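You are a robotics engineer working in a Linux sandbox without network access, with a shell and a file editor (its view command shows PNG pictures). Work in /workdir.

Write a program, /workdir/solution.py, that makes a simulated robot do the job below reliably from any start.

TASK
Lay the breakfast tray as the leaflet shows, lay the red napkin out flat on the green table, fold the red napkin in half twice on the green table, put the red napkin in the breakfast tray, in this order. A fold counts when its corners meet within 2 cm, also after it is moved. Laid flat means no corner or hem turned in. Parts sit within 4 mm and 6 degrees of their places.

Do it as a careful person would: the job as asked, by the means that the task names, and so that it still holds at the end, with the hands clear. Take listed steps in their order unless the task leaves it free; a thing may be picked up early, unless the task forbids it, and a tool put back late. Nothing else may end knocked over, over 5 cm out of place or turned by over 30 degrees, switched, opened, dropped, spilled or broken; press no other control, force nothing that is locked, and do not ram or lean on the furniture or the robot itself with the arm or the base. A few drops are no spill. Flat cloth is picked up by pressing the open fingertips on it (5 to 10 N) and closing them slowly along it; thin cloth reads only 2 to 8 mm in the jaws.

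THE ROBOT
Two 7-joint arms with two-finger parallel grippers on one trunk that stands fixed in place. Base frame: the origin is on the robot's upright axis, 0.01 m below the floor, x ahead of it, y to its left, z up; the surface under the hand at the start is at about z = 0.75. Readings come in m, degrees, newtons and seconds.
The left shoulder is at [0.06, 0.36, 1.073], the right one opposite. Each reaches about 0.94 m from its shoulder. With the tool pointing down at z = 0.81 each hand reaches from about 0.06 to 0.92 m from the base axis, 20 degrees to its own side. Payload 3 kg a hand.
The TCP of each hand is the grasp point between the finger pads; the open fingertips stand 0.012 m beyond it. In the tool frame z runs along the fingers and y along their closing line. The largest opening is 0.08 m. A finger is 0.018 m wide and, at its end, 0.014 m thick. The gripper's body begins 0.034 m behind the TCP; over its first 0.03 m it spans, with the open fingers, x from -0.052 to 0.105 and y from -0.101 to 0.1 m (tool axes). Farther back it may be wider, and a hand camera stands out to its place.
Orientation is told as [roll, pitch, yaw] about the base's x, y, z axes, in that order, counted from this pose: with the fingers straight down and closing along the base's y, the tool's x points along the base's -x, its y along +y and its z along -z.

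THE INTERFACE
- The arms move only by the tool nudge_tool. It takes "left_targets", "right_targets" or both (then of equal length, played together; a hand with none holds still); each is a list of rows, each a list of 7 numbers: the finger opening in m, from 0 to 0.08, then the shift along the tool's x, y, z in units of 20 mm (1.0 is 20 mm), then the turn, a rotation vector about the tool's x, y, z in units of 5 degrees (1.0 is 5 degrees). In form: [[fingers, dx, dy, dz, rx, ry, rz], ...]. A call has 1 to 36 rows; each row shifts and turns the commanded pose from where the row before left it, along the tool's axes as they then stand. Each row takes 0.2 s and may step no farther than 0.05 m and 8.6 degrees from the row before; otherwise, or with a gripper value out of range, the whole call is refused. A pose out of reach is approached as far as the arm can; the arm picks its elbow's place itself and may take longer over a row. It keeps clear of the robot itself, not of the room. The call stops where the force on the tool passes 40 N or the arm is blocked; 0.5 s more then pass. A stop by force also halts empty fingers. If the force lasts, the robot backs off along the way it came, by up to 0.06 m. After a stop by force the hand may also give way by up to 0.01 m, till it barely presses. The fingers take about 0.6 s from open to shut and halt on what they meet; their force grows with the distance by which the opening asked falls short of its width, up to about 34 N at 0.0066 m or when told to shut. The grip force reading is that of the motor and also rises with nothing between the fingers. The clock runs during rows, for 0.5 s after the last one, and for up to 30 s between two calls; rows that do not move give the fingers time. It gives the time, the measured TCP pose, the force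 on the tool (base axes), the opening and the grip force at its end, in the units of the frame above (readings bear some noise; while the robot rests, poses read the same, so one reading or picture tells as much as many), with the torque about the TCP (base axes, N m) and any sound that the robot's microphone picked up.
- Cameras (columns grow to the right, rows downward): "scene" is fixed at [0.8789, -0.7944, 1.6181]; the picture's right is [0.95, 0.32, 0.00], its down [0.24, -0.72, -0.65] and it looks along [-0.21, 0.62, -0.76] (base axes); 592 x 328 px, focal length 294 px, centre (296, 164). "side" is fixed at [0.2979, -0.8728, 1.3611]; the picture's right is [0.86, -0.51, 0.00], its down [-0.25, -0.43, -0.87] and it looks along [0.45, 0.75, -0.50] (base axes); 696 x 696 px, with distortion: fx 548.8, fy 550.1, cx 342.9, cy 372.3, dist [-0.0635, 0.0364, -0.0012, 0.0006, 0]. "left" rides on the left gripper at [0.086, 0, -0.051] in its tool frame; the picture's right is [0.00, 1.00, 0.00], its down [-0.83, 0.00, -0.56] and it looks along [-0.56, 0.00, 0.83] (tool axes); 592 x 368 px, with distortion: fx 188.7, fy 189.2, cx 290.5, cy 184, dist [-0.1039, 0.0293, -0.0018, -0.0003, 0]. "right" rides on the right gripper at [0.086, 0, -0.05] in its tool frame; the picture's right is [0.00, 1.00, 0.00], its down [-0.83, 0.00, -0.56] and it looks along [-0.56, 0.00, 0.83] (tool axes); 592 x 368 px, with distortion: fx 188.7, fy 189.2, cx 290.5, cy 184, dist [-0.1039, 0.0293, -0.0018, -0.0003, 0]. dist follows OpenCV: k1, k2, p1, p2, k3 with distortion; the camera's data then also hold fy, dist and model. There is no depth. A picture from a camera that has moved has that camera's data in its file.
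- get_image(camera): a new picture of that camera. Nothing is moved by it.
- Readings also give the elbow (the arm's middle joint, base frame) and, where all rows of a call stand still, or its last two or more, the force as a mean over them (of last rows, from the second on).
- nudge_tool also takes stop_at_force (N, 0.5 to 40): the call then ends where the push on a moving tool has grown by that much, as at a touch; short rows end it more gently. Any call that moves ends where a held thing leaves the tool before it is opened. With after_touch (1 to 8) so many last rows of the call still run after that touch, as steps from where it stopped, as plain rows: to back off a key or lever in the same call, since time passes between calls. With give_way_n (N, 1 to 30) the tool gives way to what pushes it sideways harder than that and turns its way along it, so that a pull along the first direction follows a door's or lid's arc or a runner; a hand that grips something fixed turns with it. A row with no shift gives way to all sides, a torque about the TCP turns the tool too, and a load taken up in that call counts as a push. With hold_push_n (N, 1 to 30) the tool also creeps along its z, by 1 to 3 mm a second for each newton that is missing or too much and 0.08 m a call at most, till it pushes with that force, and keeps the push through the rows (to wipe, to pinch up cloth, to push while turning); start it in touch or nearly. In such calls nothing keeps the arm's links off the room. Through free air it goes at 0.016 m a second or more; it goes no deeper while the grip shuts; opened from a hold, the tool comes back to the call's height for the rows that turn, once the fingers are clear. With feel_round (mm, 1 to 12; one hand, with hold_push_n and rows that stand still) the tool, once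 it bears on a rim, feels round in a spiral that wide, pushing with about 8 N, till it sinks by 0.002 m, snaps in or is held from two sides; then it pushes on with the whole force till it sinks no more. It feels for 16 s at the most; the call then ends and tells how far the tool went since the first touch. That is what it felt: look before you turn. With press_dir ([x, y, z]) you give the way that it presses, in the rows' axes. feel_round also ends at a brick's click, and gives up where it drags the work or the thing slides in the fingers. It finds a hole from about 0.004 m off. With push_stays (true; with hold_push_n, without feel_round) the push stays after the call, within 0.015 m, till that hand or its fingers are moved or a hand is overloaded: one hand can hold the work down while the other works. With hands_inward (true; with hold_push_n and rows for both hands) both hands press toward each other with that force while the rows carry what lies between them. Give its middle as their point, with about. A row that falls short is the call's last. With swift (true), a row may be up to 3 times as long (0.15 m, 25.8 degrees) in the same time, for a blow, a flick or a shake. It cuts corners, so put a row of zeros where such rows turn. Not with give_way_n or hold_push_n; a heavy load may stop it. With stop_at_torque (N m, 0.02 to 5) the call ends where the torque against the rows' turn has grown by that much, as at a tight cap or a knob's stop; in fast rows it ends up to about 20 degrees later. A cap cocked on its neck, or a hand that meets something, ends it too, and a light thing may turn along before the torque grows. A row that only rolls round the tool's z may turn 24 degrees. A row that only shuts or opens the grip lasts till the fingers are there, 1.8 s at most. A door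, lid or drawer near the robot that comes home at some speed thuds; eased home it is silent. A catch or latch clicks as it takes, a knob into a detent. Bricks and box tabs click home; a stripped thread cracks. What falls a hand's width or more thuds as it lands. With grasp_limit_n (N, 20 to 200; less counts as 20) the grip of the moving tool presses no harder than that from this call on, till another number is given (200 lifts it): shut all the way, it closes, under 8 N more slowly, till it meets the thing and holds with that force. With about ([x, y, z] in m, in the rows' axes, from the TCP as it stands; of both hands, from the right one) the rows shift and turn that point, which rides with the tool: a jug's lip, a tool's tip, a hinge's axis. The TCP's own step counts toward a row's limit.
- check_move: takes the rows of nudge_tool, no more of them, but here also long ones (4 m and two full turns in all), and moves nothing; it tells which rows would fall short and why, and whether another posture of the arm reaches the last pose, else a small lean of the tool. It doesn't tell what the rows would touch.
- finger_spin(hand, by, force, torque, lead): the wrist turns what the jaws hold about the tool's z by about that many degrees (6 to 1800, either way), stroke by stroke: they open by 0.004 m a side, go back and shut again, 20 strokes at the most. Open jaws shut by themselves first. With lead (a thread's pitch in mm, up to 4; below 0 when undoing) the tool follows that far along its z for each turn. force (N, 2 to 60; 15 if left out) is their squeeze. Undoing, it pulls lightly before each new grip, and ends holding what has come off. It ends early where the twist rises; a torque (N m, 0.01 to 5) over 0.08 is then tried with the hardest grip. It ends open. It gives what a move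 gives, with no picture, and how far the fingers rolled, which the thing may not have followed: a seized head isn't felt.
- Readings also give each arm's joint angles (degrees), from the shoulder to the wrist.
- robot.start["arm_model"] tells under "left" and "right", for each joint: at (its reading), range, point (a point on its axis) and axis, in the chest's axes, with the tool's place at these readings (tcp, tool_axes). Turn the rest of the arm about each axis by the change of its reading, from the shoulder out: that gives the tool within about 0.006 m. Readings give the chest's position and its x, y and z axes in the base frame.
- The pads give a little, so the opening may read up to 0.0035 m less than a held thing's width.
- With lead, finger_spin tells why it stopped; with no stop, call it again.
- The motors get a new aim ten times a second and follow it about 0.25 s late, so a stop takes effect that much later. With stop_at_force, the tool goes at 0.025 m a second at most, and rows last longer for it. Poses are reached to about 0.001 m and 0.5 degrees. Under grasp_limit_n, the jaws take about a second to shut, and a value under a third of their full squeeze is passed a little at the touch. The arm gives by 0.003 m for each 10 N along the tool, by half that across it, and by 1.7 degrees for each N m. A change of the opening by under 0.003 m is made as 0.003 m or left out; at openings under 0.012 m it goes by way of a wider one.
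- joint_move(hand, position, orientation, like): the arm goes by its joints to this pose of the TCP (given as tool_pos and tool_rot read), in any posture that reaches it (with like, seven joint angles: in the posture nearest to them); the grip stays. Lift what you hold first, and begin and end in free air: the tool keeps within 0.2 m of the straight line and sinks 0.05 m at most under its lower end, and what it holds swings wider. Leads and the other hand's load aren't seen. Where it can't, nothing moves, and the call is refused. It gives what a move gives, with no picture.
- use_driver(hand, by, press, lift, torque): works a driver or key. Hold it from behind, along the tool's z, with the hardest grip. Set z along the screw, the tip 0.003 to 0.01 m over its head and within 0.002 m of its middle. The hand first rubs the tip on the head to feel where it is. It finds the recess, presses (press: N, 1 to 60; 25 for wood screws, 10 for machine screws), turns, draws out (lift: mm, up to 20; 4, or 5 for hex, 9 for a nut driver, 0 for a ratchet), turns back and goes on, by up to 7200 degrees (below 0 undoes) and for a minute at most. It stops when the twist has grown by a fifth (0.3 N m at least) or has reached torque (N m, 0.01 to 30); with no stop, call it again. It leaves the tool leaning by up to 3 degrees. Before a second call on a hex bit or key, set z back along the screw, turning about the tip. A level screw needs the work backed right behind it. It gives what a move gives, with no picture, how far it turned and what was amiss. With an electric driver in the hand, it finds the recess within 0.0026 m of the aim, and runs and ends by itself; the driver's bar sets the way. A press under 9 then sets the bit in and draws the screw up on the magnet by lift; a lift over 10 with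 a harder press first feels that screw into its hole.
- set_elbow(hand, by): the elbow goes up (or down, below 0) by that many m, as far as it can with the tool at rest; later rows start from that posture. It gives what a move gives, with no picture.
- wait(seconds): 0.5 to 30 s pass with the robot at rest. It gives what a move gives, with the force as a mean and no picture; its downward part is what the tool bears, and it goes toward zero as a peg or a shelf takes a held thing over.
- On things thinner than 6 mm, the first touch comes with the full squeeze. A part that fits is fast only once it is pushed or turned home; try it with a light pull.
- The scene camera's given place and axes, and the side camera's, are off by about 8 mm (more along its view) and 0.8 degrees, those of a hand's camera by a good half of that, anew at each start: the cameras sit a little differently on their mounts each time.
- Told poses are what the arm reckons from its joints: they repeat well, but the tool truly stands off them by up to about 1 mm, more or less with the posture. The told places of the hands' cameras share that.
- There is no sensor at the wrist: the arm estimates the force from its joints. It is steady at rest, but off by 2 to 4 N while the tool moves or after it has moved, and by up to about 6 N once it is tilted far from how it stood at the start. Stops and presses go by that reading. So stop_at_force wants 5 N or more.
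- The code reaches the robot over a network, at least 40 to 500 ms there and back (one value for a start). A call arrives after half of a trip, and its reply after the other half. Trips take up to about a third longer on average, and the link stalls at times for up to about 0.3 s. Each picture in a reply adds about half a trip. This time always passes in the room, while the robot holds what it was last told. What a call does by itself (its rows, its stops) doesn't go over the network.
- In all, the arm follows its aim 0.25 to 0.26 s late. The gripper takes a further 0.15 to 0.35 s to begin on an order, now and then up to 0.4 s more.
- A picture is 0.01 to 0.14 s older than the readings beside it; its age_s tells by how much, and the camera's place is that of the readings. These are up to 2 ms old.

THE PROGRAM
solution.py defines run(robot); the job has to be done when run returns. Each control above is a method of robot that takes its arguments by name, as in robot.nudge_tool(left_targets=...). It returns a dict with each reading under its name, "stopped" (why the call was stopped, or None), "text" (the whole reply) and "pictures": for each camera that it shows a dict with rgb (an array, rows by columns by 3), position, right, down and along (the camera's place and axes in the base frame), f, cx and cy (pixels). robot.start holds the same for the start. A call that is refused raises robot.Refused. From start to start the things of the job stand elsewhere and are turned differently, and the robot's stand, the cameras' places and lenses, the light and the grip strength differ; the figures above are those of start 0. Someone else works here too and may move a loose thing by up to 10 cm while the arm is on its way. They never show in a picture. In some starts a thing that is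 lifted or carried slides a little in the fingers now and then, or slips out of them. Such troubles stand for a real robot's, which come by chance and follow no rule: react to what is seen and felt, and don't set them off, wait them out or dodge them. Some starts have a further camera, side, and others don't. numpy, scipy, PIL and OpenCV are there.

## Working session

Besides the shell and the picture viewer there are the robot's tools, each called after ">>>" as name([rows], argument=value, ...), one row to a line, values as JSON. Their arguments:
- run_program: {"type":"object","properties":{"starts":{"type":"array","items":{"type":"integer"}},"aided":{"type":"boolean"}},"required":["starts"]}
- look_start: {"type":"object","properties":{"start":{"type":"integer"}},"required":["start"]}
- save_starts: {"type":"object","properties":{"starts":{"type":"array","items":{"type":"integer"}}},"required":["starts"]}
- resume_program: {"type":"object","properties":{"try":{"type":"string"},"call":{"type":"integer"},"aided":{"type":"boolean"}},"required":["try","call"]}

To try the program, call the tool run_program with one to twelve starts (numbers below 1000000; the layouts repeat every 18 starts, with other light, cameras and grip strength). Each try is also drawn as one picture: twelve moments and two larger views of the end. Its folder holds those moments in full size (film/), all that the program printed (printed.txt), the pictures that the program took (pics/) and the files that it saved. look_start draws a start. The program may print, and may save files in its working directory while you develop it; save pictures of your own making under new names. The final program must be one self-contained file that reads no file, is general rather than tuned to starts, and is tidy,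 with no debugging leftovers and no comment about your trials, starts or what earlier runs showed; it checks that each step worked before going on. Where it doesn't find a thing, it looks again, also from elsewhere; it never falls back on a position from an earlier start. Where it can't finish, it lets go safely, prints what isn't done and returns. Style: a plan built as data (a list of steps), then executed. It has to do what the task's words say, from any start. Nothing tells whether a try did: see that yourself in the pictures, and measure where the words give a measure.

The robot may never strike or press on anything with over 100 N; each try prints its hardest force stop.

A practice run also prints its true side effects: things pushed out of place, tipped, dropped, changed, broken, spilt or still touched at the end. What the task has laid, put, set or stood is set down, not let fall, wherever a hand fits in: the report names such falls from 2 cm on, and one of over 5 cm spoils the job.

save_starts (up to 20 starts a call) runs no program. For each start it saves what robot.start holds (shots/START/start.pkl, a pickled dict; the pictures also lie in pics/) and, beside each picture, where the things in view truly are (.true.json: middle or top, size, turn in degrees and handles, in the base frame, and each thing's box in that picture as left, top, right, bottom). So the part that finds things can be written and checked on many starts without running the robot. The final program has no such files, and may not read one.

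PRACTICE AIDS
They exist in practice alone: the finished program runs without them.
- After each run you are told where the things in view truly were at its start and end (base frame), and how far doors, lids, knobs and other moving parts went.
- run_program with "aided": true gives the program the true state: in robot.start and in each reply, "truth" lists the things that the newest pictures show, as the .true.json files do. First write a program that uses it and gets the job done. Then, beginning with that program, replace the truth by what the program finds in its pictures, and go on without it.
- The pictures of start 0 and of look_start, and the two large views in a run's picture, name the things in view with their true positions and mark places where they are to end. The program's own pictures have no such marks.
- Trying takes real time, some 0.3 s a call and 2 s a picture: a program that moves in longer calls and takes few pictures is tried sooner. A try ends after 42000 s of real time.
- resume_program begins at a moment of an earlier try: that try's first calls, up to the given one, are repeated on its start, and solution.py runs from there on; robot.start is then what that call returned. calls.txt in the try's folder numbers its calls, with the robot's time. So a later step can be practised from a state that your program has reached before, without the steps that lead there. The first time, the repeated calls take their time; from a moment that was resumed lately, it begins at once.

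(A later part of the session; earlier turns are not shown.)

```bash
cd /workdir && cat src/50_arms* src/60_bench*
```

```text
# ---------------------------------------------------------------- moving the arms

ROW_TIME, MAX_ROWS = 0.2, 36
SIDE = {"left": 1.0, "right": -1.0}
MIRROR = {hand: np.diag([1, side, 1, 1]) for hand, side in SIDE.items()}
MIDDLE_YAW = {"left": -60.0, "right": 60.0}
WRIST_BEHIND_TCP, WRIST_OFFSET, WRIST_REACH = 0.207, 0.088, (0.235, 0.705)
# A posture is the range in which the elbow stands outward of the line to the hand, and joint angles like it.
ELBOW_UP, ELBOW_OUT = ((-0.03, 0.06), [5, 10, 5, 105, 0, 70]), ((0.08, 0.25), [-55, 35, 85, 105, -35, 80])
SQUEEZE = 21


def other(hand):
    return HANDS[1 - HANDS.index(hand)]


class Arms:
    """Moves the tools through poses given in the base frame, and takes the hands' pictures."""

    def __init__(self, robot):
        self.robot = robot
        self.state = robot.wait(seconds=0.5)
        self.aim = {hand: self.measured(hand) for hand in HANDS}
        self.gap = {hand: self.opening(hand) for hand in HANDS}
        self.mount = {}
        for hand in HANDS:
            picture = robot.get_image(camera=hand)["pictures"][hand]
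            self.mount[hand] = Mount(inverse(tool_frame(self.aim[hand])) @ camera_frame(picture))
        chest = frame(np.array(self.state["chest axes"]).T, self.state["chest position"])
        self.shoulder = {"left": placed(chest, [0.06, 0.36, 0]), "right": placed(chest, [0.06, -0.36, 0])}

    def measured(self, hand):
        return self.unwound(hand, np.r_[self.state[hand + "_tool_pos"], self.state[hand + "_tool_rot"]])

    def opening(self, hand):
        return float(np.clip(self.state[hand + "_finger_gap"], 0, OPEN))

    def shut(self, hand):
        """Shut the fingers gently; gives the width of what is between them."""
        self.jaws({hand: 0.0}, grasp_limit_n=SQUEEZE)
        return self.opening(hand)

    def force(self, hand):
        return np.array(self.state[hand + "_force"], float)

    @staticmethod
    def unwound(hand, p):
        """The pose with its yaw counted the way round that this wrist can turn."""
        return np.r_[p[:5], wrapped(p[5], MIDDLE_YAW[hand])]

    def outward(self, hand, p):
        """The level line from the shoulder to this point or pose."""
        return at_height(p[:3] - self.shoulder[hand], 0)

    def ease(self, hand, p):
        """About how far the pose lies within the arm's range; below zero it is out of reach."""
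        tool = tool_frame(p)
        pointing = tool[:3, 2]
        flange = tool[:3, 3] - WRIST_BEHIND_TCP * pointing - self.shoulder[hand]
        outward = unit(flange - (flange @ pointing) * pointing)
        stretch = norm(flange - WRIST_OFFSET * outward)
        twist = np.degrees(np.arctan2(tool[:3, 1] @ outward, -tool[:3, 0] @ outward))
        twist = abs(wrapped(twist + 45 * np.sign(MIDDLE_YAW[hand])))
        forearm = np.degrees(np.arccos(np.clip((stretch ** 2 + 0.0476) / (0.786 * stretch), -1, 1)))
        bend = angle_between(flange - WRIST_OFFSET * outward, pointing) - forearm - 12
        return min(stretch - WRIST_REACH[0], WRIST_REACH[1] - stretch, (145 - twist) / 500, (bend + 22) / 500)

    def wrist_frame(self, hand, p):
        flange = placed(tool_frame(p), [0, 0, -WRIST_BEHIND_TCP])
        return level_frame(flange, bearing(flange - self.shoulder[hand])) @ MIRROR[hand]

    def gap_between(self, poses):
        """About how far the hands and the forearms stay apart in these poses."""
        hands = [placed(tool_frame(p), HAND_BODY) for p in poses.values()]
        forearms = [placed(self.wrist_frame(hand, p), FOREARM)[:, :2] for hand, p in poses.items()]
        return min(cdist(*hands).min(), cdist(*forearms).min() - 2 * FOREARM_RADIUS)

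    def set_elbow(self, hand, posture):
        """Undo the drift of the elbow, so that the forearms keep apart; the tool ends where it is."""
        ((least, most), joints), p = posture, self.aim[hand]
        outward = SIDE[hand] * heading(bearing(self.outward(hand, p)) + 90)
        if not least < (self.state[hand + "_elbow"] - self.shoulder[hand]) @ outward < most:
            with suppress(self.robot.Refused):
                self.state = self.robot.joint_move(hand=hand, position=p[:3].tolist(), orientation=p[3:].tolist(),
                                                   like=joints + [self.state[hand + "_joint angles"][6]])
                self.aim[hand] = self.measured(hand)

    def steps(self, paths, speed):
        """For each hand, its aim and then one pose a row along its path; the hands keep time."""
        stops = {hand: [self.aim[hand]] + [self.unwound(hand, p) for p in path] for hand, path in paths.items()}
        legs = np.array([np.diff(way, axis=0) for way in stops.values()])
        rows = np.maximum(norm(legs[..., :3]) / (speed * ROW_TIME), abs(legs[..., 3:]).sum(-1) / 8.4)
        counts = np.maximum(np.ceil(rows.max(axis=0) - 1e-6), 1).astype(int)
        return {hand: np.vstack([way[0]] + [np.linspace(a, b, n + 1)[1:] for a, b, n in zip(way, way[1:], counts)])
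                for hand, way in stops.items()}

    def rows(self, hand, poses):
        frames = [tool_frame(p) for p in poses]
        changes = [inverse(a) @ b for a, b in zip(frames, frames[1:])]
        return [np.r_[self.gap[hand], change[:3, 3] / 0.02,
                      Rotation.from_matrix(change[:3, :3]).as_rotvec(degrees=True) / 5].tolist()
                for change in changes]

    def can_follow(self, paths):
        targets = {}
        for hand, poses in self.steps(paths, 0.24).items():
            some = np.unique(np.linspace(0, len(poses) - 1, MAX_ROWS).round().astype(int))
            targets[hand + "_targets"] = self.rows(hand, poses[some])
        return "would fall short" not in self.robot.check_move(**targets)["text"]

    def follow(self, paths, speed, **options):
        """Play the paths; gives why the robot stopped on the way, or None. A small shortfall is made good."""
        steps = self.steps(paths, speed)
        for first in range(0, len(next(iter(steps.values()))) - 1, MAX_ROWS):
            chunk = {hand: poses[first:first + MAX_ROWS + 1] for hand, poses in steps.items()}
            short = self.play(chunk, options)
            if short and not self.state["stopped"] and all(norm((self.aim[hand] - poses[-1])[:3]) < 0.06
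                                                           for hand, poses in chunk.items()):
                short = self.play(self.steps({hand: poses[-1:] for hand, poses in chunk.items()}, 0.05), options)
            if self.state["stopped"] or short:
                return self.state["stopped"] or "the arm fell short"
        return None

    def play(self, steps, options):
        """Make one call of these steps; tells whether an arm fell short."""
        self.state = self.robot.nudge_tool(
            **{hand + "_targets": self.rows(hand, poses) for hand, poses in steps.items()}, **options)
        arrived = [self.take_aim(hand, poses) for hand, poses in steps.items()]
        return not all(arrived) and "out of reach" in self.state["text"]

    def take_aim(self, hand, poses):
        """Keep track of the commanded pose after a call; tells whether the tool got to the last pose."""
        now = self.measured(hand)
        miss = now - poses[-1]
        close = norm(miss[:3]) < 0.003 and norm(miss[3:]) < 1.5 and not self.state["stopped"]
        self.aim[hand] = poses[-1] + (0.15 if close else 1.0) * miss
        return norm(miss[:3]) < 0.012 and norm(miss[3:]) < 5

    def move(self, paths, speed=0.24, **options):
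        stopped = self.follow(paths, speed, **options)
        if stopped:
            raise Setback(stopped)

    def go(self, hand, *poses, speed=0.24):
        self.move({hand: poses}, speed)

    def touch(self, hand, goal, force=6, speed=0.012):
        """Move toward the goal till the tool meets something; tells whether it did."""
        return self.follow({hand: [goal]}, speed, stop_at_force=force) is not None

    def jaws(self, gaps, rows=1, pause=0, slides=None, **options):
        """After a pause of rows, bring the fingers of these hands to these openings over so many rows,
        while the hands slide that far along their closing lines."""
        targets = {}
        for hand, gap in gaps.items():
            table = np.zeros((pause + rows, 7))
            table[:, 0] = np.r_[[self.gap[hand]] * pause, np.linspace(self.opening(hand), gap, rows + 1)[1:]]
            table[pause:, 2] = slides[hand] / rows / 0.02 if slides else 0
            targets[hand + "_targets"] = table.tolist()
        self.state = self.robot.nudge_tool(**targets, **options)
        self.gap.update(gaps)
        self.aim.update({hand: self.measured(hand) for hand in slides or ()})

    def rest(self, seconds):
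        self.state = self.robot.wait(seconds=seconds)

    def look(self, hand):
        return View(self.robot.get_image(camera=hand)["pictures"][hand], self.mount[hand], self.opening(hand))


# ---------------------------------------------------------------- the workplace

TALL, LOW, HEAP = 0.28, 0.02, 0.07
OVER_THINGS = 0.13
STANDPOINTS = [[(0.0, 0.0, 0.34), (0.09, 0.08, 0.34)],
               [(-0.06, -0.08, 0.3), (0.12, 0.0, 0.24)],
               [(-0.05, 0.14, 0.24), (0.12, 0.15, 0.24), (0.0, -0.12, 0.34)]]


class Bench:
    """The arms, and what is known of the table and of the things on it."""

    def __init__(self, robot):
        self.robot, self.arms = robot, Arms(robot)
        self.table = self.table_half = self.tray = self.chart = self.heights = None
        self.views, self.parts, self.laid, self.tried = [], {}, set(), []
        self.napkin, self.creases, self.last_held, self.vain_lifts = None, np.zeros(2), [], 0

    @property
    def top(self):
        return self.table[2, 3]

    def get_bearings(self):
        """Find the table and the tray, and calibrate the hands' cameras."""
        arms = self.arms
        if min(arms.gap.values()) < OPEN:
            arms.jaws(dict.fromkeys(HANDS, OPEN))
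        first = [arms.look(hand) for hand in HANDS]
        scene = View(self.robot.get_image(camera="scene")["pictures"]["scene"])
        self.table, self.table_half = find_table(first + [scene], 0.75)
        views = self.look_from_above()
        for pair in zip(first, views):
            calibrate_on_pads(pair)
        self.table, self.table_half = find_table(views, self.top)
        tray = find_tray(views, Chart(views, self.table, self.table_half - 0.02, 0.003))
        views += self.look_at_tray(tray)
        self.tray = calibrate_on_tray(views, tray)
        if support(views[2:], tray_outline, self.tray)[0] < 0.3:
            raise Setback("the tray could not be measured")
        self.table, self.table_half = find_table(views[:2], self.tray[2, 3])
        self.map_table(views[:2])

    def look_from_above(self, ahead=0.0, aside=0.0, height=0.34):
        x, y = min(self.table[0, 3] - 0.08, 0.56) + ahead, self.table[1, 3] + 0.02 + aside
        self.travel({hand: pose([x - (hand == "right") * max(ahead, 0), y + 0.24 * SIDE[hand], self.top + height],
                                0, 20) for hand in HANDS})
        return [self.arms.look(hand) for hand in HANDS]

    def look_at_tray(self, tray):
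        views = []
        for point, yaw, lean in (([0.05, 0, 0.15], 0, 15), ([0.06, 0.05, 0.13], 60, 0)):
            self.arms.go("right", pose(placed(tray, point), bearing(tray[:, 0]) + yaw, lean))
            views.append(self.arms.look("right"))
        return views

    def survey(self, standpoints):
        """Look over the whole table, measure the tray and chart what stands where."""
        views = [view for standpoint in standpoints for view in self.look_from_above(*standpoint)]
        if support(views, tray_border, self.tray)[0] < 0.4:
            tray = find_tray(views, Chart(views, self.table, self.table_half - 0.02, 0.003))
            tray[2, 3] = self.top
            self.note_tray(tray)
        close = self.look_at_tray(self.tray)
        for view, part in product(close, self.laid):
            view.ignore(placed(self.parts[part], part.skin))
        _, tray = best_shift(close, tray_outline, self.tray, square_of_shifts(0.006, 0.001))
        self.note_tray(refined(close, tray_outline, tray, [0.003, 0.003, 0, 0, 0, 1], (4, 2)))
        self.map_table(views)

    def follow_tray(self, views):
        """Measure the tray anew by what shows of its border, in case it was nudged."""
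        turned = [self.tray @ level_frame([0, 0, 0], turn) for turn in range(-9, 10, 3)]
        score, tray = max((best_shift(views, tray_border, tray, square_of_shifts(0.045, 0.003)) for tray in turned),
                          key=lambda result: result[0])
        if score < 0.25:
            raise Setback("the tray is not in view")
        self.note_tray(refined(views, tray_border, tray, [0.005, 0.005, 0, 0, 0, 2], (4, 2)))
        self.map_table(self.views)

    def note_tray(self, tray):
        for part in self.laid:
            self.parts[part] = tray @ inverse(self.tray) @ self.parts[part]
        self.tray = tray

    def map_table(self, views):
        """Chart the table: how high the tray, the leaflet and other things stand on it."""
        self.views = views
        self.chart = chart = Chart(views, self.table, self.table_half - 0.012, 0.003)
        in_tray = placed(inverse(self.tray), chart.points)[..., :2]
        self.on_tray = (abs(in_tray) < TRAY_HALF + 0.004).all(-1)
        hollow = (abs(in_tray - TRAY_BED[:2]) < TRAY_BED_HALF).all(-1)
        hollow |= np.any([norm(in_tray - well[:2]) < 0.004 for well in WELLS], axis=0)
        self.ground = np.select([hollow, self.on_tray], [TRAY_FLOOR, TRAY_TOP])
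        others = ndimage.binary_fill_holes(~chart.bare & ~chart.cloth & ~self.on_tray) & ~chart.cloth
        self.tall = others & (chart.distance_to(chart.opened(others, 0.05)) < 0.025)
        leaning = np.minimum(LOW + 3.2 * chart.cell * np.cumsum(self.tall, axis=0), TALL)
        low = chart.opened(others & chart.covered & (chart.distance_to(chart.cloth) > 0.025), 0.006)
        self.fixed = np.select([self.tall, low], [leaning, LOW], self.ground)
        self.note_heights()

    def note_heights(self, without=None):
        """Make the maps of what a hand must stay above: with a narrow and with a wide berth."""
        heights = self.fixed.astype(np.float32)
        for part, where in sorted(self.parts.items(), key=lambda item: item[0] is not without):
            skin = placed(where, part.skin)
            apart = norm((self.chart.points - where[:3, 3])[..., :2]) - norm((skin - where[:3, 3])[:, :2]).max()
            if part is not without:
                heights[apart < 0] = skin[:, 2].max() - self.top
            elif skin[:, 2].min() < self.top + 0.003:
                heights[(apart < 0.03) & ~self.tall & ~self.on_tray] = 0
        self.heights = [cv2.dilate(heights, cv2.getStructuringElement(cv2.MORPH_ELLIPSE, (n, n))) for n in (3, 7, 13)]

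    def clearance(self, points, berth=0):
        return (points[..., 2] - self.top - self.chart.read(self.heights[berth], points)).min()

    def room(self, hand, p):
        """By how much the pose is within reach, and the hand and its wrist clear of things and of the wall behind."""
        body = np.vstack([placed(tool_frame(p), HAND_BODY), placed(self.arms.wrist_frame(hand, p), UNDER_WRIST)])
        return min(self.arms.ease(hand, p), self.clearance(body, 1) - 0.008, self.before_wall(body).min())

    def before_wall(self, points):
        return self.table_half[0] - 0.005 - (points - self.table[:3, 3]) @ self.table[:3, 0]

    def within_edges(self, points):
        return (self.table_half - abs(placed(inverse(self.table), points)[..., :2])).min(axis=-1)

    def reaching(self, hand, point, yaw):
        """The pose at this point with the fingers down, or leaning no more than it takes to have room there."""
        upright, outward = pose(point, yaw), self.arms.outward(hand, point)
        if self.room(hand, upright) > 0.004:
            return upright
        poses = [pose(point, yaw, lean) for lean in sorted(range(-18, 25, 3), key=abs)]
        if point[2] > self.top + 0.09 and norm(outward) > 0.5:
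            poses += [tipped(upright, outward, tilt) for tilt in range(3, 61, 3)]
        return max(poses, key=lambda p: min(self.room(hand, p), 0.006))

    def times_tried(self, p):
        """How often fingers have stood about like this of late, to no avail."""
        return sum(norm(q[:2] - p[:2]) < 0.025 and abs(wrapped(q[5] - p[5], 0, 180)) < 25 for q in self.tried)

    def aloft(self, hand, p, height):
        """The pose raised to at least this height, and moved in or out as far as the arm needs there."""
        up, outward = at_height(p, max(p[2], self.top + height)), np.r_[unit(self.arms.outward(hand, p)), 0, 0, 0]
        return max((up + by * outward for by in (0, 0.02, -0.02, 0.04, -0.04)),
                   key=lambda q: min(self.arms.ease(hand, q), 0.005))

    def route(self, hand, goal, height):
        """Up, across and down to the goal, in a bow toward the robot if something tall is in the way."""
        start, goal = self.arms.aim[hand], self.arms.unwound(hand, goal)
        up, over = (self.aloft(hand, p, height) for p in (start, goal))
        for bow in (0.0, 0.06, 0.12, 0.2):
            back = np.r_[-bow * self.table[:3, 0], 0, 0, 0]
            way = [up, 0.8 * up + 0.2 * over + back, 0.2 * up + 0.8 * over + back, over]
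            passed = np.vstack([np.linspace(a, b, 8)[1:] for a, b in zip(way, way[1:])])[2:-3]
            if self.heights is None or min(self.clearance(placed(tool_frame(p), HAND_BODY), 1) for p in passed) > 0:
                break
        return way + [goal]

    def travel(self, goals, height=OVER_THINGS, speed=0.24):
        self.arms.move({hand: self.route(hand, goal, height) for hand, goal in goals.items()}, speed)

    def parked(self, hand):
        return pose([0.36, min(0.54 * SIDE[hand], max(self.table[1, 3] + 0.6, 0.36)), self.top + 0.34])

    def send(self, hand, goal, **options):
        """Bring one hand to the goal and the other one out of its way."""
        idle = other(hand)
        if norm(self.arms.aim[idle][:2] - goal[:2]) < 0.3:
            self.travel({idle: self.parked(idle)})
        self.travel({hand: goal, idle: self.parked(idle)}, **options)
```

```bash
cd /workdir && cat src/80_cloth* src/85_lift*
```

```text
# ---------------------------------------------------------------- seeing the napkin

NAPKIN, DIAGONAL = 0.368, 0.52
EDGE_STEP = 0.002
SQUARE_ENOUGH = 0.3

# A corner's sides are the directions in which the outline leaves it: onward and backward.
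# Its squareness, from 0 to 1, is how much it looks like one of the napkin's own corners lying flat.
Corner = namedtuple("Corner", "point sides squareness")
# A quadrangle's corners are front left, back left, back right and front right; each side follows its corner.
# Its tips are the outline's farthest points toward them. The outline strays that far from its sides,
# and by its bluntness from its corners.
Quadrangle = namedtuple("Quadrangle", "corners sides tips stray bluntness")


def line_through(points):
    middle = points.mean(axis=0)
    direction = np.linalg.svd(points - middle, full_matrices=False)[2][0]
    return middle, direction * np.sign(direction @ (points[-1] - points[0]))


def crossing(first, second):
    """Where two lines meet, each a point and a direction."""
    (a, along_a), (b, along_b) = first, second
    return a + along_a * np.linalg.lstsq(np.c_[along_a, -along_b], b - a, rcond=None)[0][0]


class Sheet:
    """The napkin's outline as it shows from above."""

    def __init__(self, bench, views):
        surface = shifted(bench.table, [0, 0, 0.002, 0, 0, 0])
        self.views = views
        self.chart = chart = Chart(views, surface, bench.table_half + 0.05, 0.002)
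        red = chart.opened(chart.closest["red"] & ~chart.bare, 0.002)
        blurred = chart.closest["wood"] & (chart.distance_to(chart.bare) < 0.007) & (chart.distance_to(red) < 0.007)
        found = patches(ndimage.binary_fill_holes(~chart.opened(~(red | blurred), 0.004)))
        if not found or found[0].sum() * chart.cell ** 2 < 0.05 * NAPKIN ** 2:
            raise Setback("the napkin is nowhere to be seen")
        self.mask = found[0]
        self.openness = self.mask.sum() * (chart.cell / NAPKIN) ** 2
        self.middle = at_height(chart.points[self.mask].mean(axis=0), bench.top)
        self.edge = self.sharpened(self.traced())
        self.depth = chart.depth_in(self.mask)
        shade = np.log(chart.rgb[..., 0] + 10)
        self.creases = abs(cv2.GaussianBlur(shade, (0, 0), 1) - cv2.GaussianBlur(shade, (0, 0), 2))
        angles = angle_between(*(np.roll(self.edge, k, axis=0) - self.edge for k in (14, -14)))
        peaks = (angles == ndimage.minimum_filter1d(angles, 21, mode="wrap")) & (angles < 150)
        corners = [self.corner_at(k) for k in np.flatnonzero(peaks)]
        self.corners = [c for c in corners if np.cross(*c.sides)[2] > 0]

    def traced(self):
        """Evenly spaced points counter-clockwise round the mask."""
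        cells = cv2.findContours(self.mask.astype(np.uint8), cv2.RETR_EXTERNAL, cv2.CHAIN_APPROX_NONE)[0][0]
        loop = ndimage.gaussian_filter1d(self.chart.point(cells[:, 0, ::-1]), 1, axis=0, mode="wrap")
        run = np.r_[0, np.cumsum(norm(np.diff(loop, axis=0)))]
        return np.array([np.interp(np.arange(0, run[-1], EDGE_STEP), run, c) for c in loop.T]).T

    def sharpened(self, edge):
        """The outline moved to where the colour is midway between the napkin's and that of the ground."""
        out = np.cross(unit(np.roll(edge, -2, axis=0) - np.roll(edge, 2, axis=0)), UP)
        across = edge[:, None] + out[:, None] * np.linspace(-0.0075, 0.0075, 16)[:, None]
        r, g, _ = sample(self.chart.rgb, self.chart.cells(across)[..., ::-1]).T
        redness = (r - g) / (r + g + 10)
        share = np.clip((redness - redness[-1] + 0.005) / (abs(redness[0] - redness[-1]) + 0.01), 0, 1)
        return edge + out * 0.016 * (share.mean(axis=0)[:, None] - 0.5)

    def corner_at(self, k):
        """The corner at this point of the outline, judged near its tip and, as that may be bent, farther off."""
        near = (norm(self.chart.points - self.edge[k]) < 0.08) & (self.depth > 0.009)
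        roughness = max(np.percentile(self.creases[near], 95) - 0.015, 0) if near.any() else 0.1
        readings = []
        for first, last, trust in ((4, 24, 1.0), (18, 42, 0.75)):
            runs = [self.edge[(k + way * np.arange(first, last)) % len(self.edge)] for way in (1, -1)]
            lines = [line_through(run) for run in runs]
            meeting, sides = crossing(*lines), np.array([along for _, along in lines])
            waviness = max(norm(np.cross(run - middle, along)).max() for run, (middle, along) in zip(runs, lines))
            flaws = [(angle_between(*sides) - 90) / 18, norm(meeting - self.edge[k]) / (first * EDGE_STEP),
                     waviness / 0.006, roughness / 0.025]
            squareness = trust * np.exp(-norm(flaws) ** 2)
            if squareness > SQUARE_ENOUGH or not readings:
                readings.append(Corner(meeting if squareness > SQUARE_ENOUGH else self.edge[k], sides, squareness))
        return max(readings, key=lambda corner: corner.squareness)

    def quadrangle(self, facing):
        """The four-sided figure closest to the outline, with its front about toward this heading."""
        rough, _ = self.chart.rectangle(self.mask)
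        rough = level_frame(rough[:3, 3], wrapped(bearing(rough[:, 0]), facing, 90))
        tips = [(placed(inverse(rough), self.edge) @ heading(way)).argmax() for way in (45, 135, 225, 315)]
        starts, ends, strays = [], [], []
        for first, last in zip(tips, np.roll(tips, -1)):
            side = np.roll(self.edge, -first, axis=0)[8:max((last - first) % len(self.edge) - 8, 12)]
            middle, along = line_through(side)
            out = np.cross(along, UP)
            offsets = (side - middle) @ out
            starts.append((middle + out * np.median(offsets[:20]), along))
            ends.append((middle + out * np.median(offsets[-20:]), along))
            strays.append(abs(offsets).max())
        corners = np.array([crossing(starts[k], ends[k - 1]) for k in range(4)])
        return Quadrangle(corners, norm(np.roll(corners, -1, axis=0) - corners), self.edge[tips], max(strays),
                          cdist(corners, self.edge).min(axis=1))

    def pinch_site(self, point, yaw, gap):
        """The place nearest to the point where both open fingertips stand on the cloth, or None."""
        sites = point + square_of_shifts(0.09, 0.002)
        footprint = box((-0.011, 0.011), (-gap / 2 - 0.013, gap / 2 + 0.013), (0, 0), 0.05)[::2]
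        depths = self.chart.read(self.depth, sites[:, None] + placed(level_frame([0, 0, 0], yaw), footprint))
        sites = sites[depths.min(axis=1) > 0.003]
        return sites[norm(sites - point).argmin()] if len(sites) else None


def is_rectangle(quadrangle, length, width, tolerance):
    return max(quadrangle.stray, *abs(quadrangle.sides - [length, width] * 2)) < tolerance


def is_flat(sheet):
    """Whether the napkin lies at its full size. A corner may curl up, if it shows in full from some side."""
    corners, sides, _, stray, bluntness = sheet.quadrangle(0)
    spans = (sides[:2] + sides[2:]) / 2
    shown = sheet.chart.read(sheet.chart.count["red"], corners + 0.006 * unit(sheet.middle - corners)) > 0
    return (spans.mean() > NAPKIN - 0.006 and spans.min() > NAPKIN - 0.009 and stray < 0.012
            and (bluntness < np.where(shown, 0.015, 0.009)).all())


def look_at_napkin(bench):
    """Look down from both sides on where the napkin was last; if it isn't there, find it and look again."""
    arms = bench.arms
    arms.gap.update(dict.fromkeys(HANDS, OPEN))
    yaw = bearing(bench.table[:, 0])
    for _ in range(3):
        if bench.napkin is None:
            views = [view for standpoint in STANDPOINTS[0] for view in bench.look_from_above(*standpoint)]
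            bench.napkin = Sheet(bench, views).middle
        expected, bench.napkin = bench.napkin, None
        above = np.r_[np.clip(expected[:2], (0.4, -0.13), (0.66, 0.16)), bench.top + 0.36]
        bench.travel({hand: bench.reaching(hand, above + 0.19 * side * heading(yaw + 90), yaw - 90 * side)
                      for hand, side in SIDE.items()})
        sheet = Sheet(bench, [arms.look(hand) for hand in HANDS])
        bench.napkin = sheet.middle
        if norm(sheet.middle - expected) < 0.12:
            return sheet
    raise Setback("the napkin does not stay where it is")


# ---------------------------------------------------------------- holding the napkin

# How far from its shoulder a hand works: high over the table, down on it, and there with room to spare.
HIGH_RANGE, LOW_RANGE, EASY_RANGE = (0.27, 0.88), (0.38, 0.82), (0.39, 0.78)
ARMS_APART, LEAST_SPAN = 0.018, 0.19
CLOTH_READS = (0.001, 0.02)
SPLAY = 0.02
PINCH_PUSH, RESTING_PUSH = 9, 5

# A pinch's pose is that of the open fingers on the cloth. As they shut, the one on the tool's
# +y or -y side may keep its place: then still is 1 or -1, else 0.
Pinch = namedtuple("Pinch", "pose gap still")
# How cloth is laid down: how long and wide it lies, how far the hands go while it sinks, how high they end,
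# by what angle their fingers trail, and how they are to stand about its middle when they take it next.
Drape = namedtuple("Drape", "length width run height trail next_stances")


def face_to_face(distance, yaw):
    """The stance of two hands that face each other, the left one with this yaw."""
    return {hand: pose(-side * distance / 2 * heading(yaw), yaw + 90 - 90 * side) for hand, side in SIDE.items()}


def find_lanes(bench, stance, drape, facings):
    """Places to end a lay in, each after how tight it is there for the cloth and for hands that stand like this.

    The roomiest come first; above a tightness of 1, something hardly fits.
    """
    def off(mask):
        return chart.read(-chart.depth_in(mask), ends, 1)

    def least(margin, offsets):
        """For each end, the least that the margin comes to at these offsets from it."""
        cells = np.round(offsets @ bench.table[:3, :2] / (3 * chart.cell)).astype(int)
        shape = np.zeros([2 * abs(cells).max() + 1] * 2, np.uint8)
        shape[tuple(cells.T + abs(cells).max())] = 1
        return cv2.erode(margin.astype(np.float32), shape, borderType=cv2.BORDER_REPLICATE)

    chart = bench.chart
    bench.note_heights()
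    ends = chart.point(np.moveaxis(np.indices(np.array(chart.bare.shape) // 3 + 20), 0, -1) * 3 - 30)
    on_table, off_wall = 1.5 * (bench.within_edges(ends) - 0.03), 2 * bench.before_wall(ends) - 0.02
    off_things, off_tall_things, off_leaflet = (off(bench.heights[0] > height) for height in (0.003, 0.03, 0.16))
    off_loose_things = off((bench.fixed > 0) & (chart.distance_to(bench.on_tray | bench.tall) > 0.03))
    stations = [(stance, 0, LOW_RANGE, 0.02), (stance, drape.run, HIGH_RANGE, 0.08)]
    stations += [(poses, drape.length / 2 - 0.015, EASY_RANGE, 0.01) for poses in drape.next_stances]
    lanes = []
    for facing in facings:
        lane, forward = level_frame([0, 0, 0], facing), level_frame([0, 0, 0], wrapped(facing, 0, 180))
        across = (-drape.width / 2, drape.width / 2)
        lying, swept = (placed(lane, box((0.015 - length, 0.015), across, (0, 0), 0.03))
                        for length in (drape.length, drape.run + 0.03))
        margins = [least(on_table, lying), least(off_things, lying) - 0.01, least(off_loose_things, swept) - 0.025,
                   least(off_tall_things, swept) + 0.02]
        for (poses, back, (near, far), leeway), hand in product(stations, HANDS):
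            if hand in poses:
                tool = level_frame(-back * heading(facing)) @ forward @ tool_frame(poses[hand])
                stretch = norm((ends + tool[:3, 3] - bench.arms.shoulder[hand])[..., :2])
                body = placed(tool, HAND_BODY)
                wrist = placed(level_frame(tool[:3, 3], -20 * SIDE[hand]) @ MIRROR[hand], UNDER_WRIST)
                margins += [stretch - near, 1.5 * (far - stretch), least(off_tall_things, body) + leeway,
                            least(off_leaflet, wrist) + 2 * leeway - 0.03, least(off_wall, body)]
        tightness = np.exp(-np.array(margins) / 0.015).sum(axis=0)
        tightness += 6 * (ends[..., 1] - drape.length / 2 * lane[1, 0]) ** 2
        for _ in range(3):
            end = ends.reshape(-1, 3)[tightness.argmin()]
            lanes.append((tightness.min(), np.r_[end[:2], drape.height, facing, drape.trail]))
            tightness[norm(ends - end) < 0.025] = np.inf
    return sorted(lanes, key=lambda option: option[0])


def ways_to_lay(bench, stance, drape, facings):
    """Lanes with their drapes, the best first. A long run is worth some tightness: it opens curled corners."""
    drapes = [(cost, drape._replace(run=drape.length + more)) for cost, more in ((0, 0.13), (0.5, 0.08), (1.5, 0.03))]
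    options = [(tightness + cost, lane, drape) for cost, drape in drapes
               for tightness, lane in find_lanes(bench, stance, drape, facings)]
    return [option[1:] for option in sorted(options, key=lambda option: option[0])]


def behind(place, back, height):
    return np.r_[place[:2] - back * heading(place[3])[:2], height, place[3:]]


def descent(lane, drape):
    """The places that the hands pass as they lay cloth down in this lane."""
    return [behind(lane, drape.run, drape.length + 0.025), behind(lane, drape.run - 0.01, drape.length + 0.003),
            behind(lane, drape.length - 0.03, drape.length - 0.04), behind(lane, 0.02, drape.height + 0.005), lane]


class Lift:
    """Pinches that are led as one. A place tells where their middle is: [x, y, height, heading, trail]."""

    def __init__(self, bench, pinches, facing):
        self.bench, self.arms, self.pinches = bench, bench.arms, pinches
        poses = {hand: p + np.r_[still * gap / 2 * heading(p[5] + 90), 0, 0, 0]
                 for hand, (p, gap, still) in pinches.items()}
        middle = np.mean([p[:3] for p in poses.values()], axis=0)
        self.place = np.r_[middle - UP * bench.top, facing, 0]
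        self.offsets = {hand: carried(p, inverse(level_frame(middle, facing))) for hand, p in poses.items()}
        self.way_in = {hand: [raised(pinch.pose, 0.1), pinch.pose] for hand, pinch in pinches.items()}

    def stance(self):
        """The hands' poses about their middle when they stand side by side."""
        about_turn = level_frame([0, 0, 0], self.place[3] - wrapped(self.place[3], 0, 180))
        return {hand: carried(p, about_turn) for hand, p in self.offsets.items()}

    def poses(self, place):
        motion = level_frame(place[:3] + UP * self.bench.top, place[3])
        poses = {hand: carried(p, motion) for hand, p in self.offsets.items()}
        if place[4]:
            tilt = min(place[4], np.interp(place[2], (0.02, 0.12), (0, 65)))
            return {hand: tipped(p, -heading(place[3]), tilt) for hand, p in poses.items()}
        return {hand: self.bench.reaching(hand, p[:3], p[5]) for hand, p in poses.items()}

    def paths(self, *places):
        stops = [self.place, *places]
        passed = [self.poses(place) for a, b in zip(stops, stops[1:])
                  for place in np.linspace(a, b, int(max(norm((b - a)[:3]) / 0.1, abs(b - a)[3] / 12)) + 2)[1:]]
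        return {hand: [poses[hand] for poses in passed] for hand in self.offsets}

    def lead(self, *places, speed=0.12, **options):
        self.arms.move(self.paths(*places), speed, **options)
        self.place = places[-1]

    def fits(self, *places):
        """Whether the hands have room and the arms keep clear of each other on the way through these places."""
        paths = self.paths(*places)
        passed = [dict(zip(paths, poses)) for poses in zip(*paths.values())]
        return (all(self.bench.room(hand, p) > -0.008 for poses in passed for hand, p in poses.items())
                and all(len(poses) == 1 or self.arms.gap_between(poses) > ARMS_APART for poses in passed))

    def can_pass(self, *places):
        """Whether the robot, too, finds that way possible from the posture that it has now."""
        return self.fits(*places) and self.arms.can_follow({hand: self.way_in[hand] + path
                                                            for hand, path in self.paths(*places).items()})

    def look_closely(self, sheet):
        """The napkin's outline, measured better from not far above the pinches."""
        self.bench.travel({hand: raised(pinch.pose, 0.15) for hand, pinch in self.pinches.items()})
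        return Sheet(self.bench, sheet.views + [self.arms.look(hand) for hand in self.pinches])

    def touch_down(self):
        self.arms.follow({hand: [at_height(self.arms.aim[hand], self.bench.top + FINGERTIP + 0.005)]
                          for hand in self.pinches}, 0.025, stop_at_force=7)

    def get_ready(self, posture):
        """High above the table, turn the hands as the pinches need them and park an idle one.

        Close to its shoulder, an arm presses steadily only with the elbow out.
        """
        bench, arms = self.bench, self.arms
        arms.move({hand: [bench.reaching(hand, arms.aim[hand][:3], self.pinches[hand].pose[5])
                          if hand in self.pinches else bench.parked(hand)] for hand in HANDS})
        for hand, pinch in self.pinches.items():
            arms.set_elbow(hand, posture if norm(arms.outward(hand, pinch.pose)) > 0.42 else ELBOW_OUT)

    def approach(self):
        """Set the open fingertips on the cloth."""
        self.arms.gap.update({hand: pinch.gap for hand, pinch in self.pinches.items()})
        self.bench.travel({hand: raised(pinch.pose, 0.04) for hand, pinch in self.pinches.items()})
        self.touch_down()

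    def press_and_slide(self, motions):
        """Set the fingertips on the cloth and take it along as each hand goes through its level motions."""
        arms = self.arms
        self.approach()
        self.slide_fingers({hand: arms.gap[hand] for hand in motions}, 1, 5, hold_push_n=RESTING_PUSH)
        arms.follow({hand: [carried(arms.aim[hand], motion) for motion in way] for hand, way in motions.items()},
                    0.035, hold_push_n=RESTING_PUSH)
        self.withdraw()

    def slide_fingers(self, gaps, rows, pause, **options):
        """Bring the pressing fingertips to these openings; those that are to keep their place do so."""
        slides = {hand: pinch.still * (self.arms.gap[hand] - gaps[hand]) / 2 for hand, pinch in self.pinches.items()}
        self.arms.jaws(gaps, rows, pause, slides, **options)

    def close(self, push):
        self.slide_fingers(dict.fromkeys(self.pinches, 0.0), 12, 7, hold_push_n=push, grasp_limit_n=SQUEEZE)
        self.arms.follow({hand: [raised(self.arms.aim[hand], 0.008)] for hand in self.pinches}, 0.02)

    def take(self, push=PINCH_PUSH):
        """Press the open fingertips on the cloth, close them slowly along it and make sure that they hold it."""
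        bench = self.bench
        earlier, bench.tried = bench.tried, bench.tried + [pinch.pose for pinch in self.pinches.values()]
        self.approach()
        self.close(push)
        self.way_in = {hand: [] for hand in self.pinches}
        missed = [pinch.pose for hand, pinch in self.pinches.items()
                  if not CLOTH_READS[0] < self.arms.opening(hand) < CLOTH_READS[1]]
        if missed:
            bench.tried = earlier + missed
            self.unpinch()
            self.withdraw()
            raise Setback("the fingers did not catch the napkin")

    def check(self):
        if min(self.arms.opening(hand) for hand in self.pinches) < CLOTH_READS[0]:
            raise Setback("the napkin slipped from the fingers")

    def shake(self, stroke):
        arms = self.arms
        arms.move({hand: [arms.aim[hand] + np.r_[stroke, 0, 0, 0], arms.aim[hand]] * 2 for hand in self.pinches},
                  0.74, swift=True)
        arms.rest(0.7)
        arms.aim.update({hand: arms.measured(hand) for hand in self.pinches})

    def span(self):
        return norm((self.offsets["left"] - self.offsets["right"])[:2])

    def set_apart(self, span):
        for p in self.offsets.values():
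            p[:2] = 0, np.sign(p[1]) * span / 2

    def stretch(self):
        """Move the hands apart till the cloth between them is taut, then ease it a little."""
        least = self.span()
        self.set_apart(max(least, 0.4))
        self.arms.follow(self.paths(self.place), 0.008, stop_at_force=5)
        self.set_apart(max(least, norm((self.arms.measured("left") - self.arms.measured("right"))[:3]) - 0.012))
        self.lead(self.place)

    def lay(self, lane, drape, speed):
        """Let the hanging hem graze the table, then sink while going ahead, so that the cloth trails out flat."""
        start, *onward = descent(lane, drape)
        self.bench.napkin = at_height(behind(lane, drape.length / 2, 0)[:3], self.bench.top)
        self.lead(start, speed=0.2)
        self.arms.rest(1.5)
        self.lead(*onward, speed=speed)

    def unpinch(self):
        """Loosen the fingers, then open them while they press, which smooths their pleat out."""
        self.touch_down()
        self.arms.jaws(dict.fromkeys(self.pinches, 0.012), 2)
        self.slide_fingers({hand: pinch.gap for hand, pinch in self.pinches.items()}, 10, 5, hold_push_n=RESTING_PUSH)

    def let_go_of_hem(self):
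        """Land moving back and inward, which splays the drooping corners; then open, and draw the slack out."""
        spare = min(self.arms.gap_between(self.poses(self.place)) - ARMS_APART, self.span() - LEAST_SPAN)
        self.set_apart(self.span() - np.clip(spare, 0, 2 * SPLAY))
        self.lead(behind(self.place, SPLAY, FINGERTIP + 0.01), speed=0.05)
        self.unpinch()
        lane = level_frame([0, 0, 0], self.place[3])
        pulls = {hand: placed(lane, [2 * SPLAY, np.sign(p[1]) * SPLAY, 0]) for hand, p in self.offsets.items()}
        self.arms.follow({hand: [self.arms.aim[hand] + np.r_[pull, 0, 0, 0]] for hand, pull in pulls.items()}, 0.03,
                         hold_push_n=RESTING_PUSH)

    def push_over(self):
        """Open the fingers and lay the ridge that stood between them over to the front."""
        self.arms.jaws(dict.fromkeys(self.pinches, 0.03), 3)
        self.arms.follow(self.paths(behind(self.place, -0.04, 0.03)), 0.06)
        self.withdraw()

    def withdraw(self):
        self.arms.follow({hand: [raised(self.arms.aim[hand], 0.06)] for hand in self.pinches}, 0.08)
```

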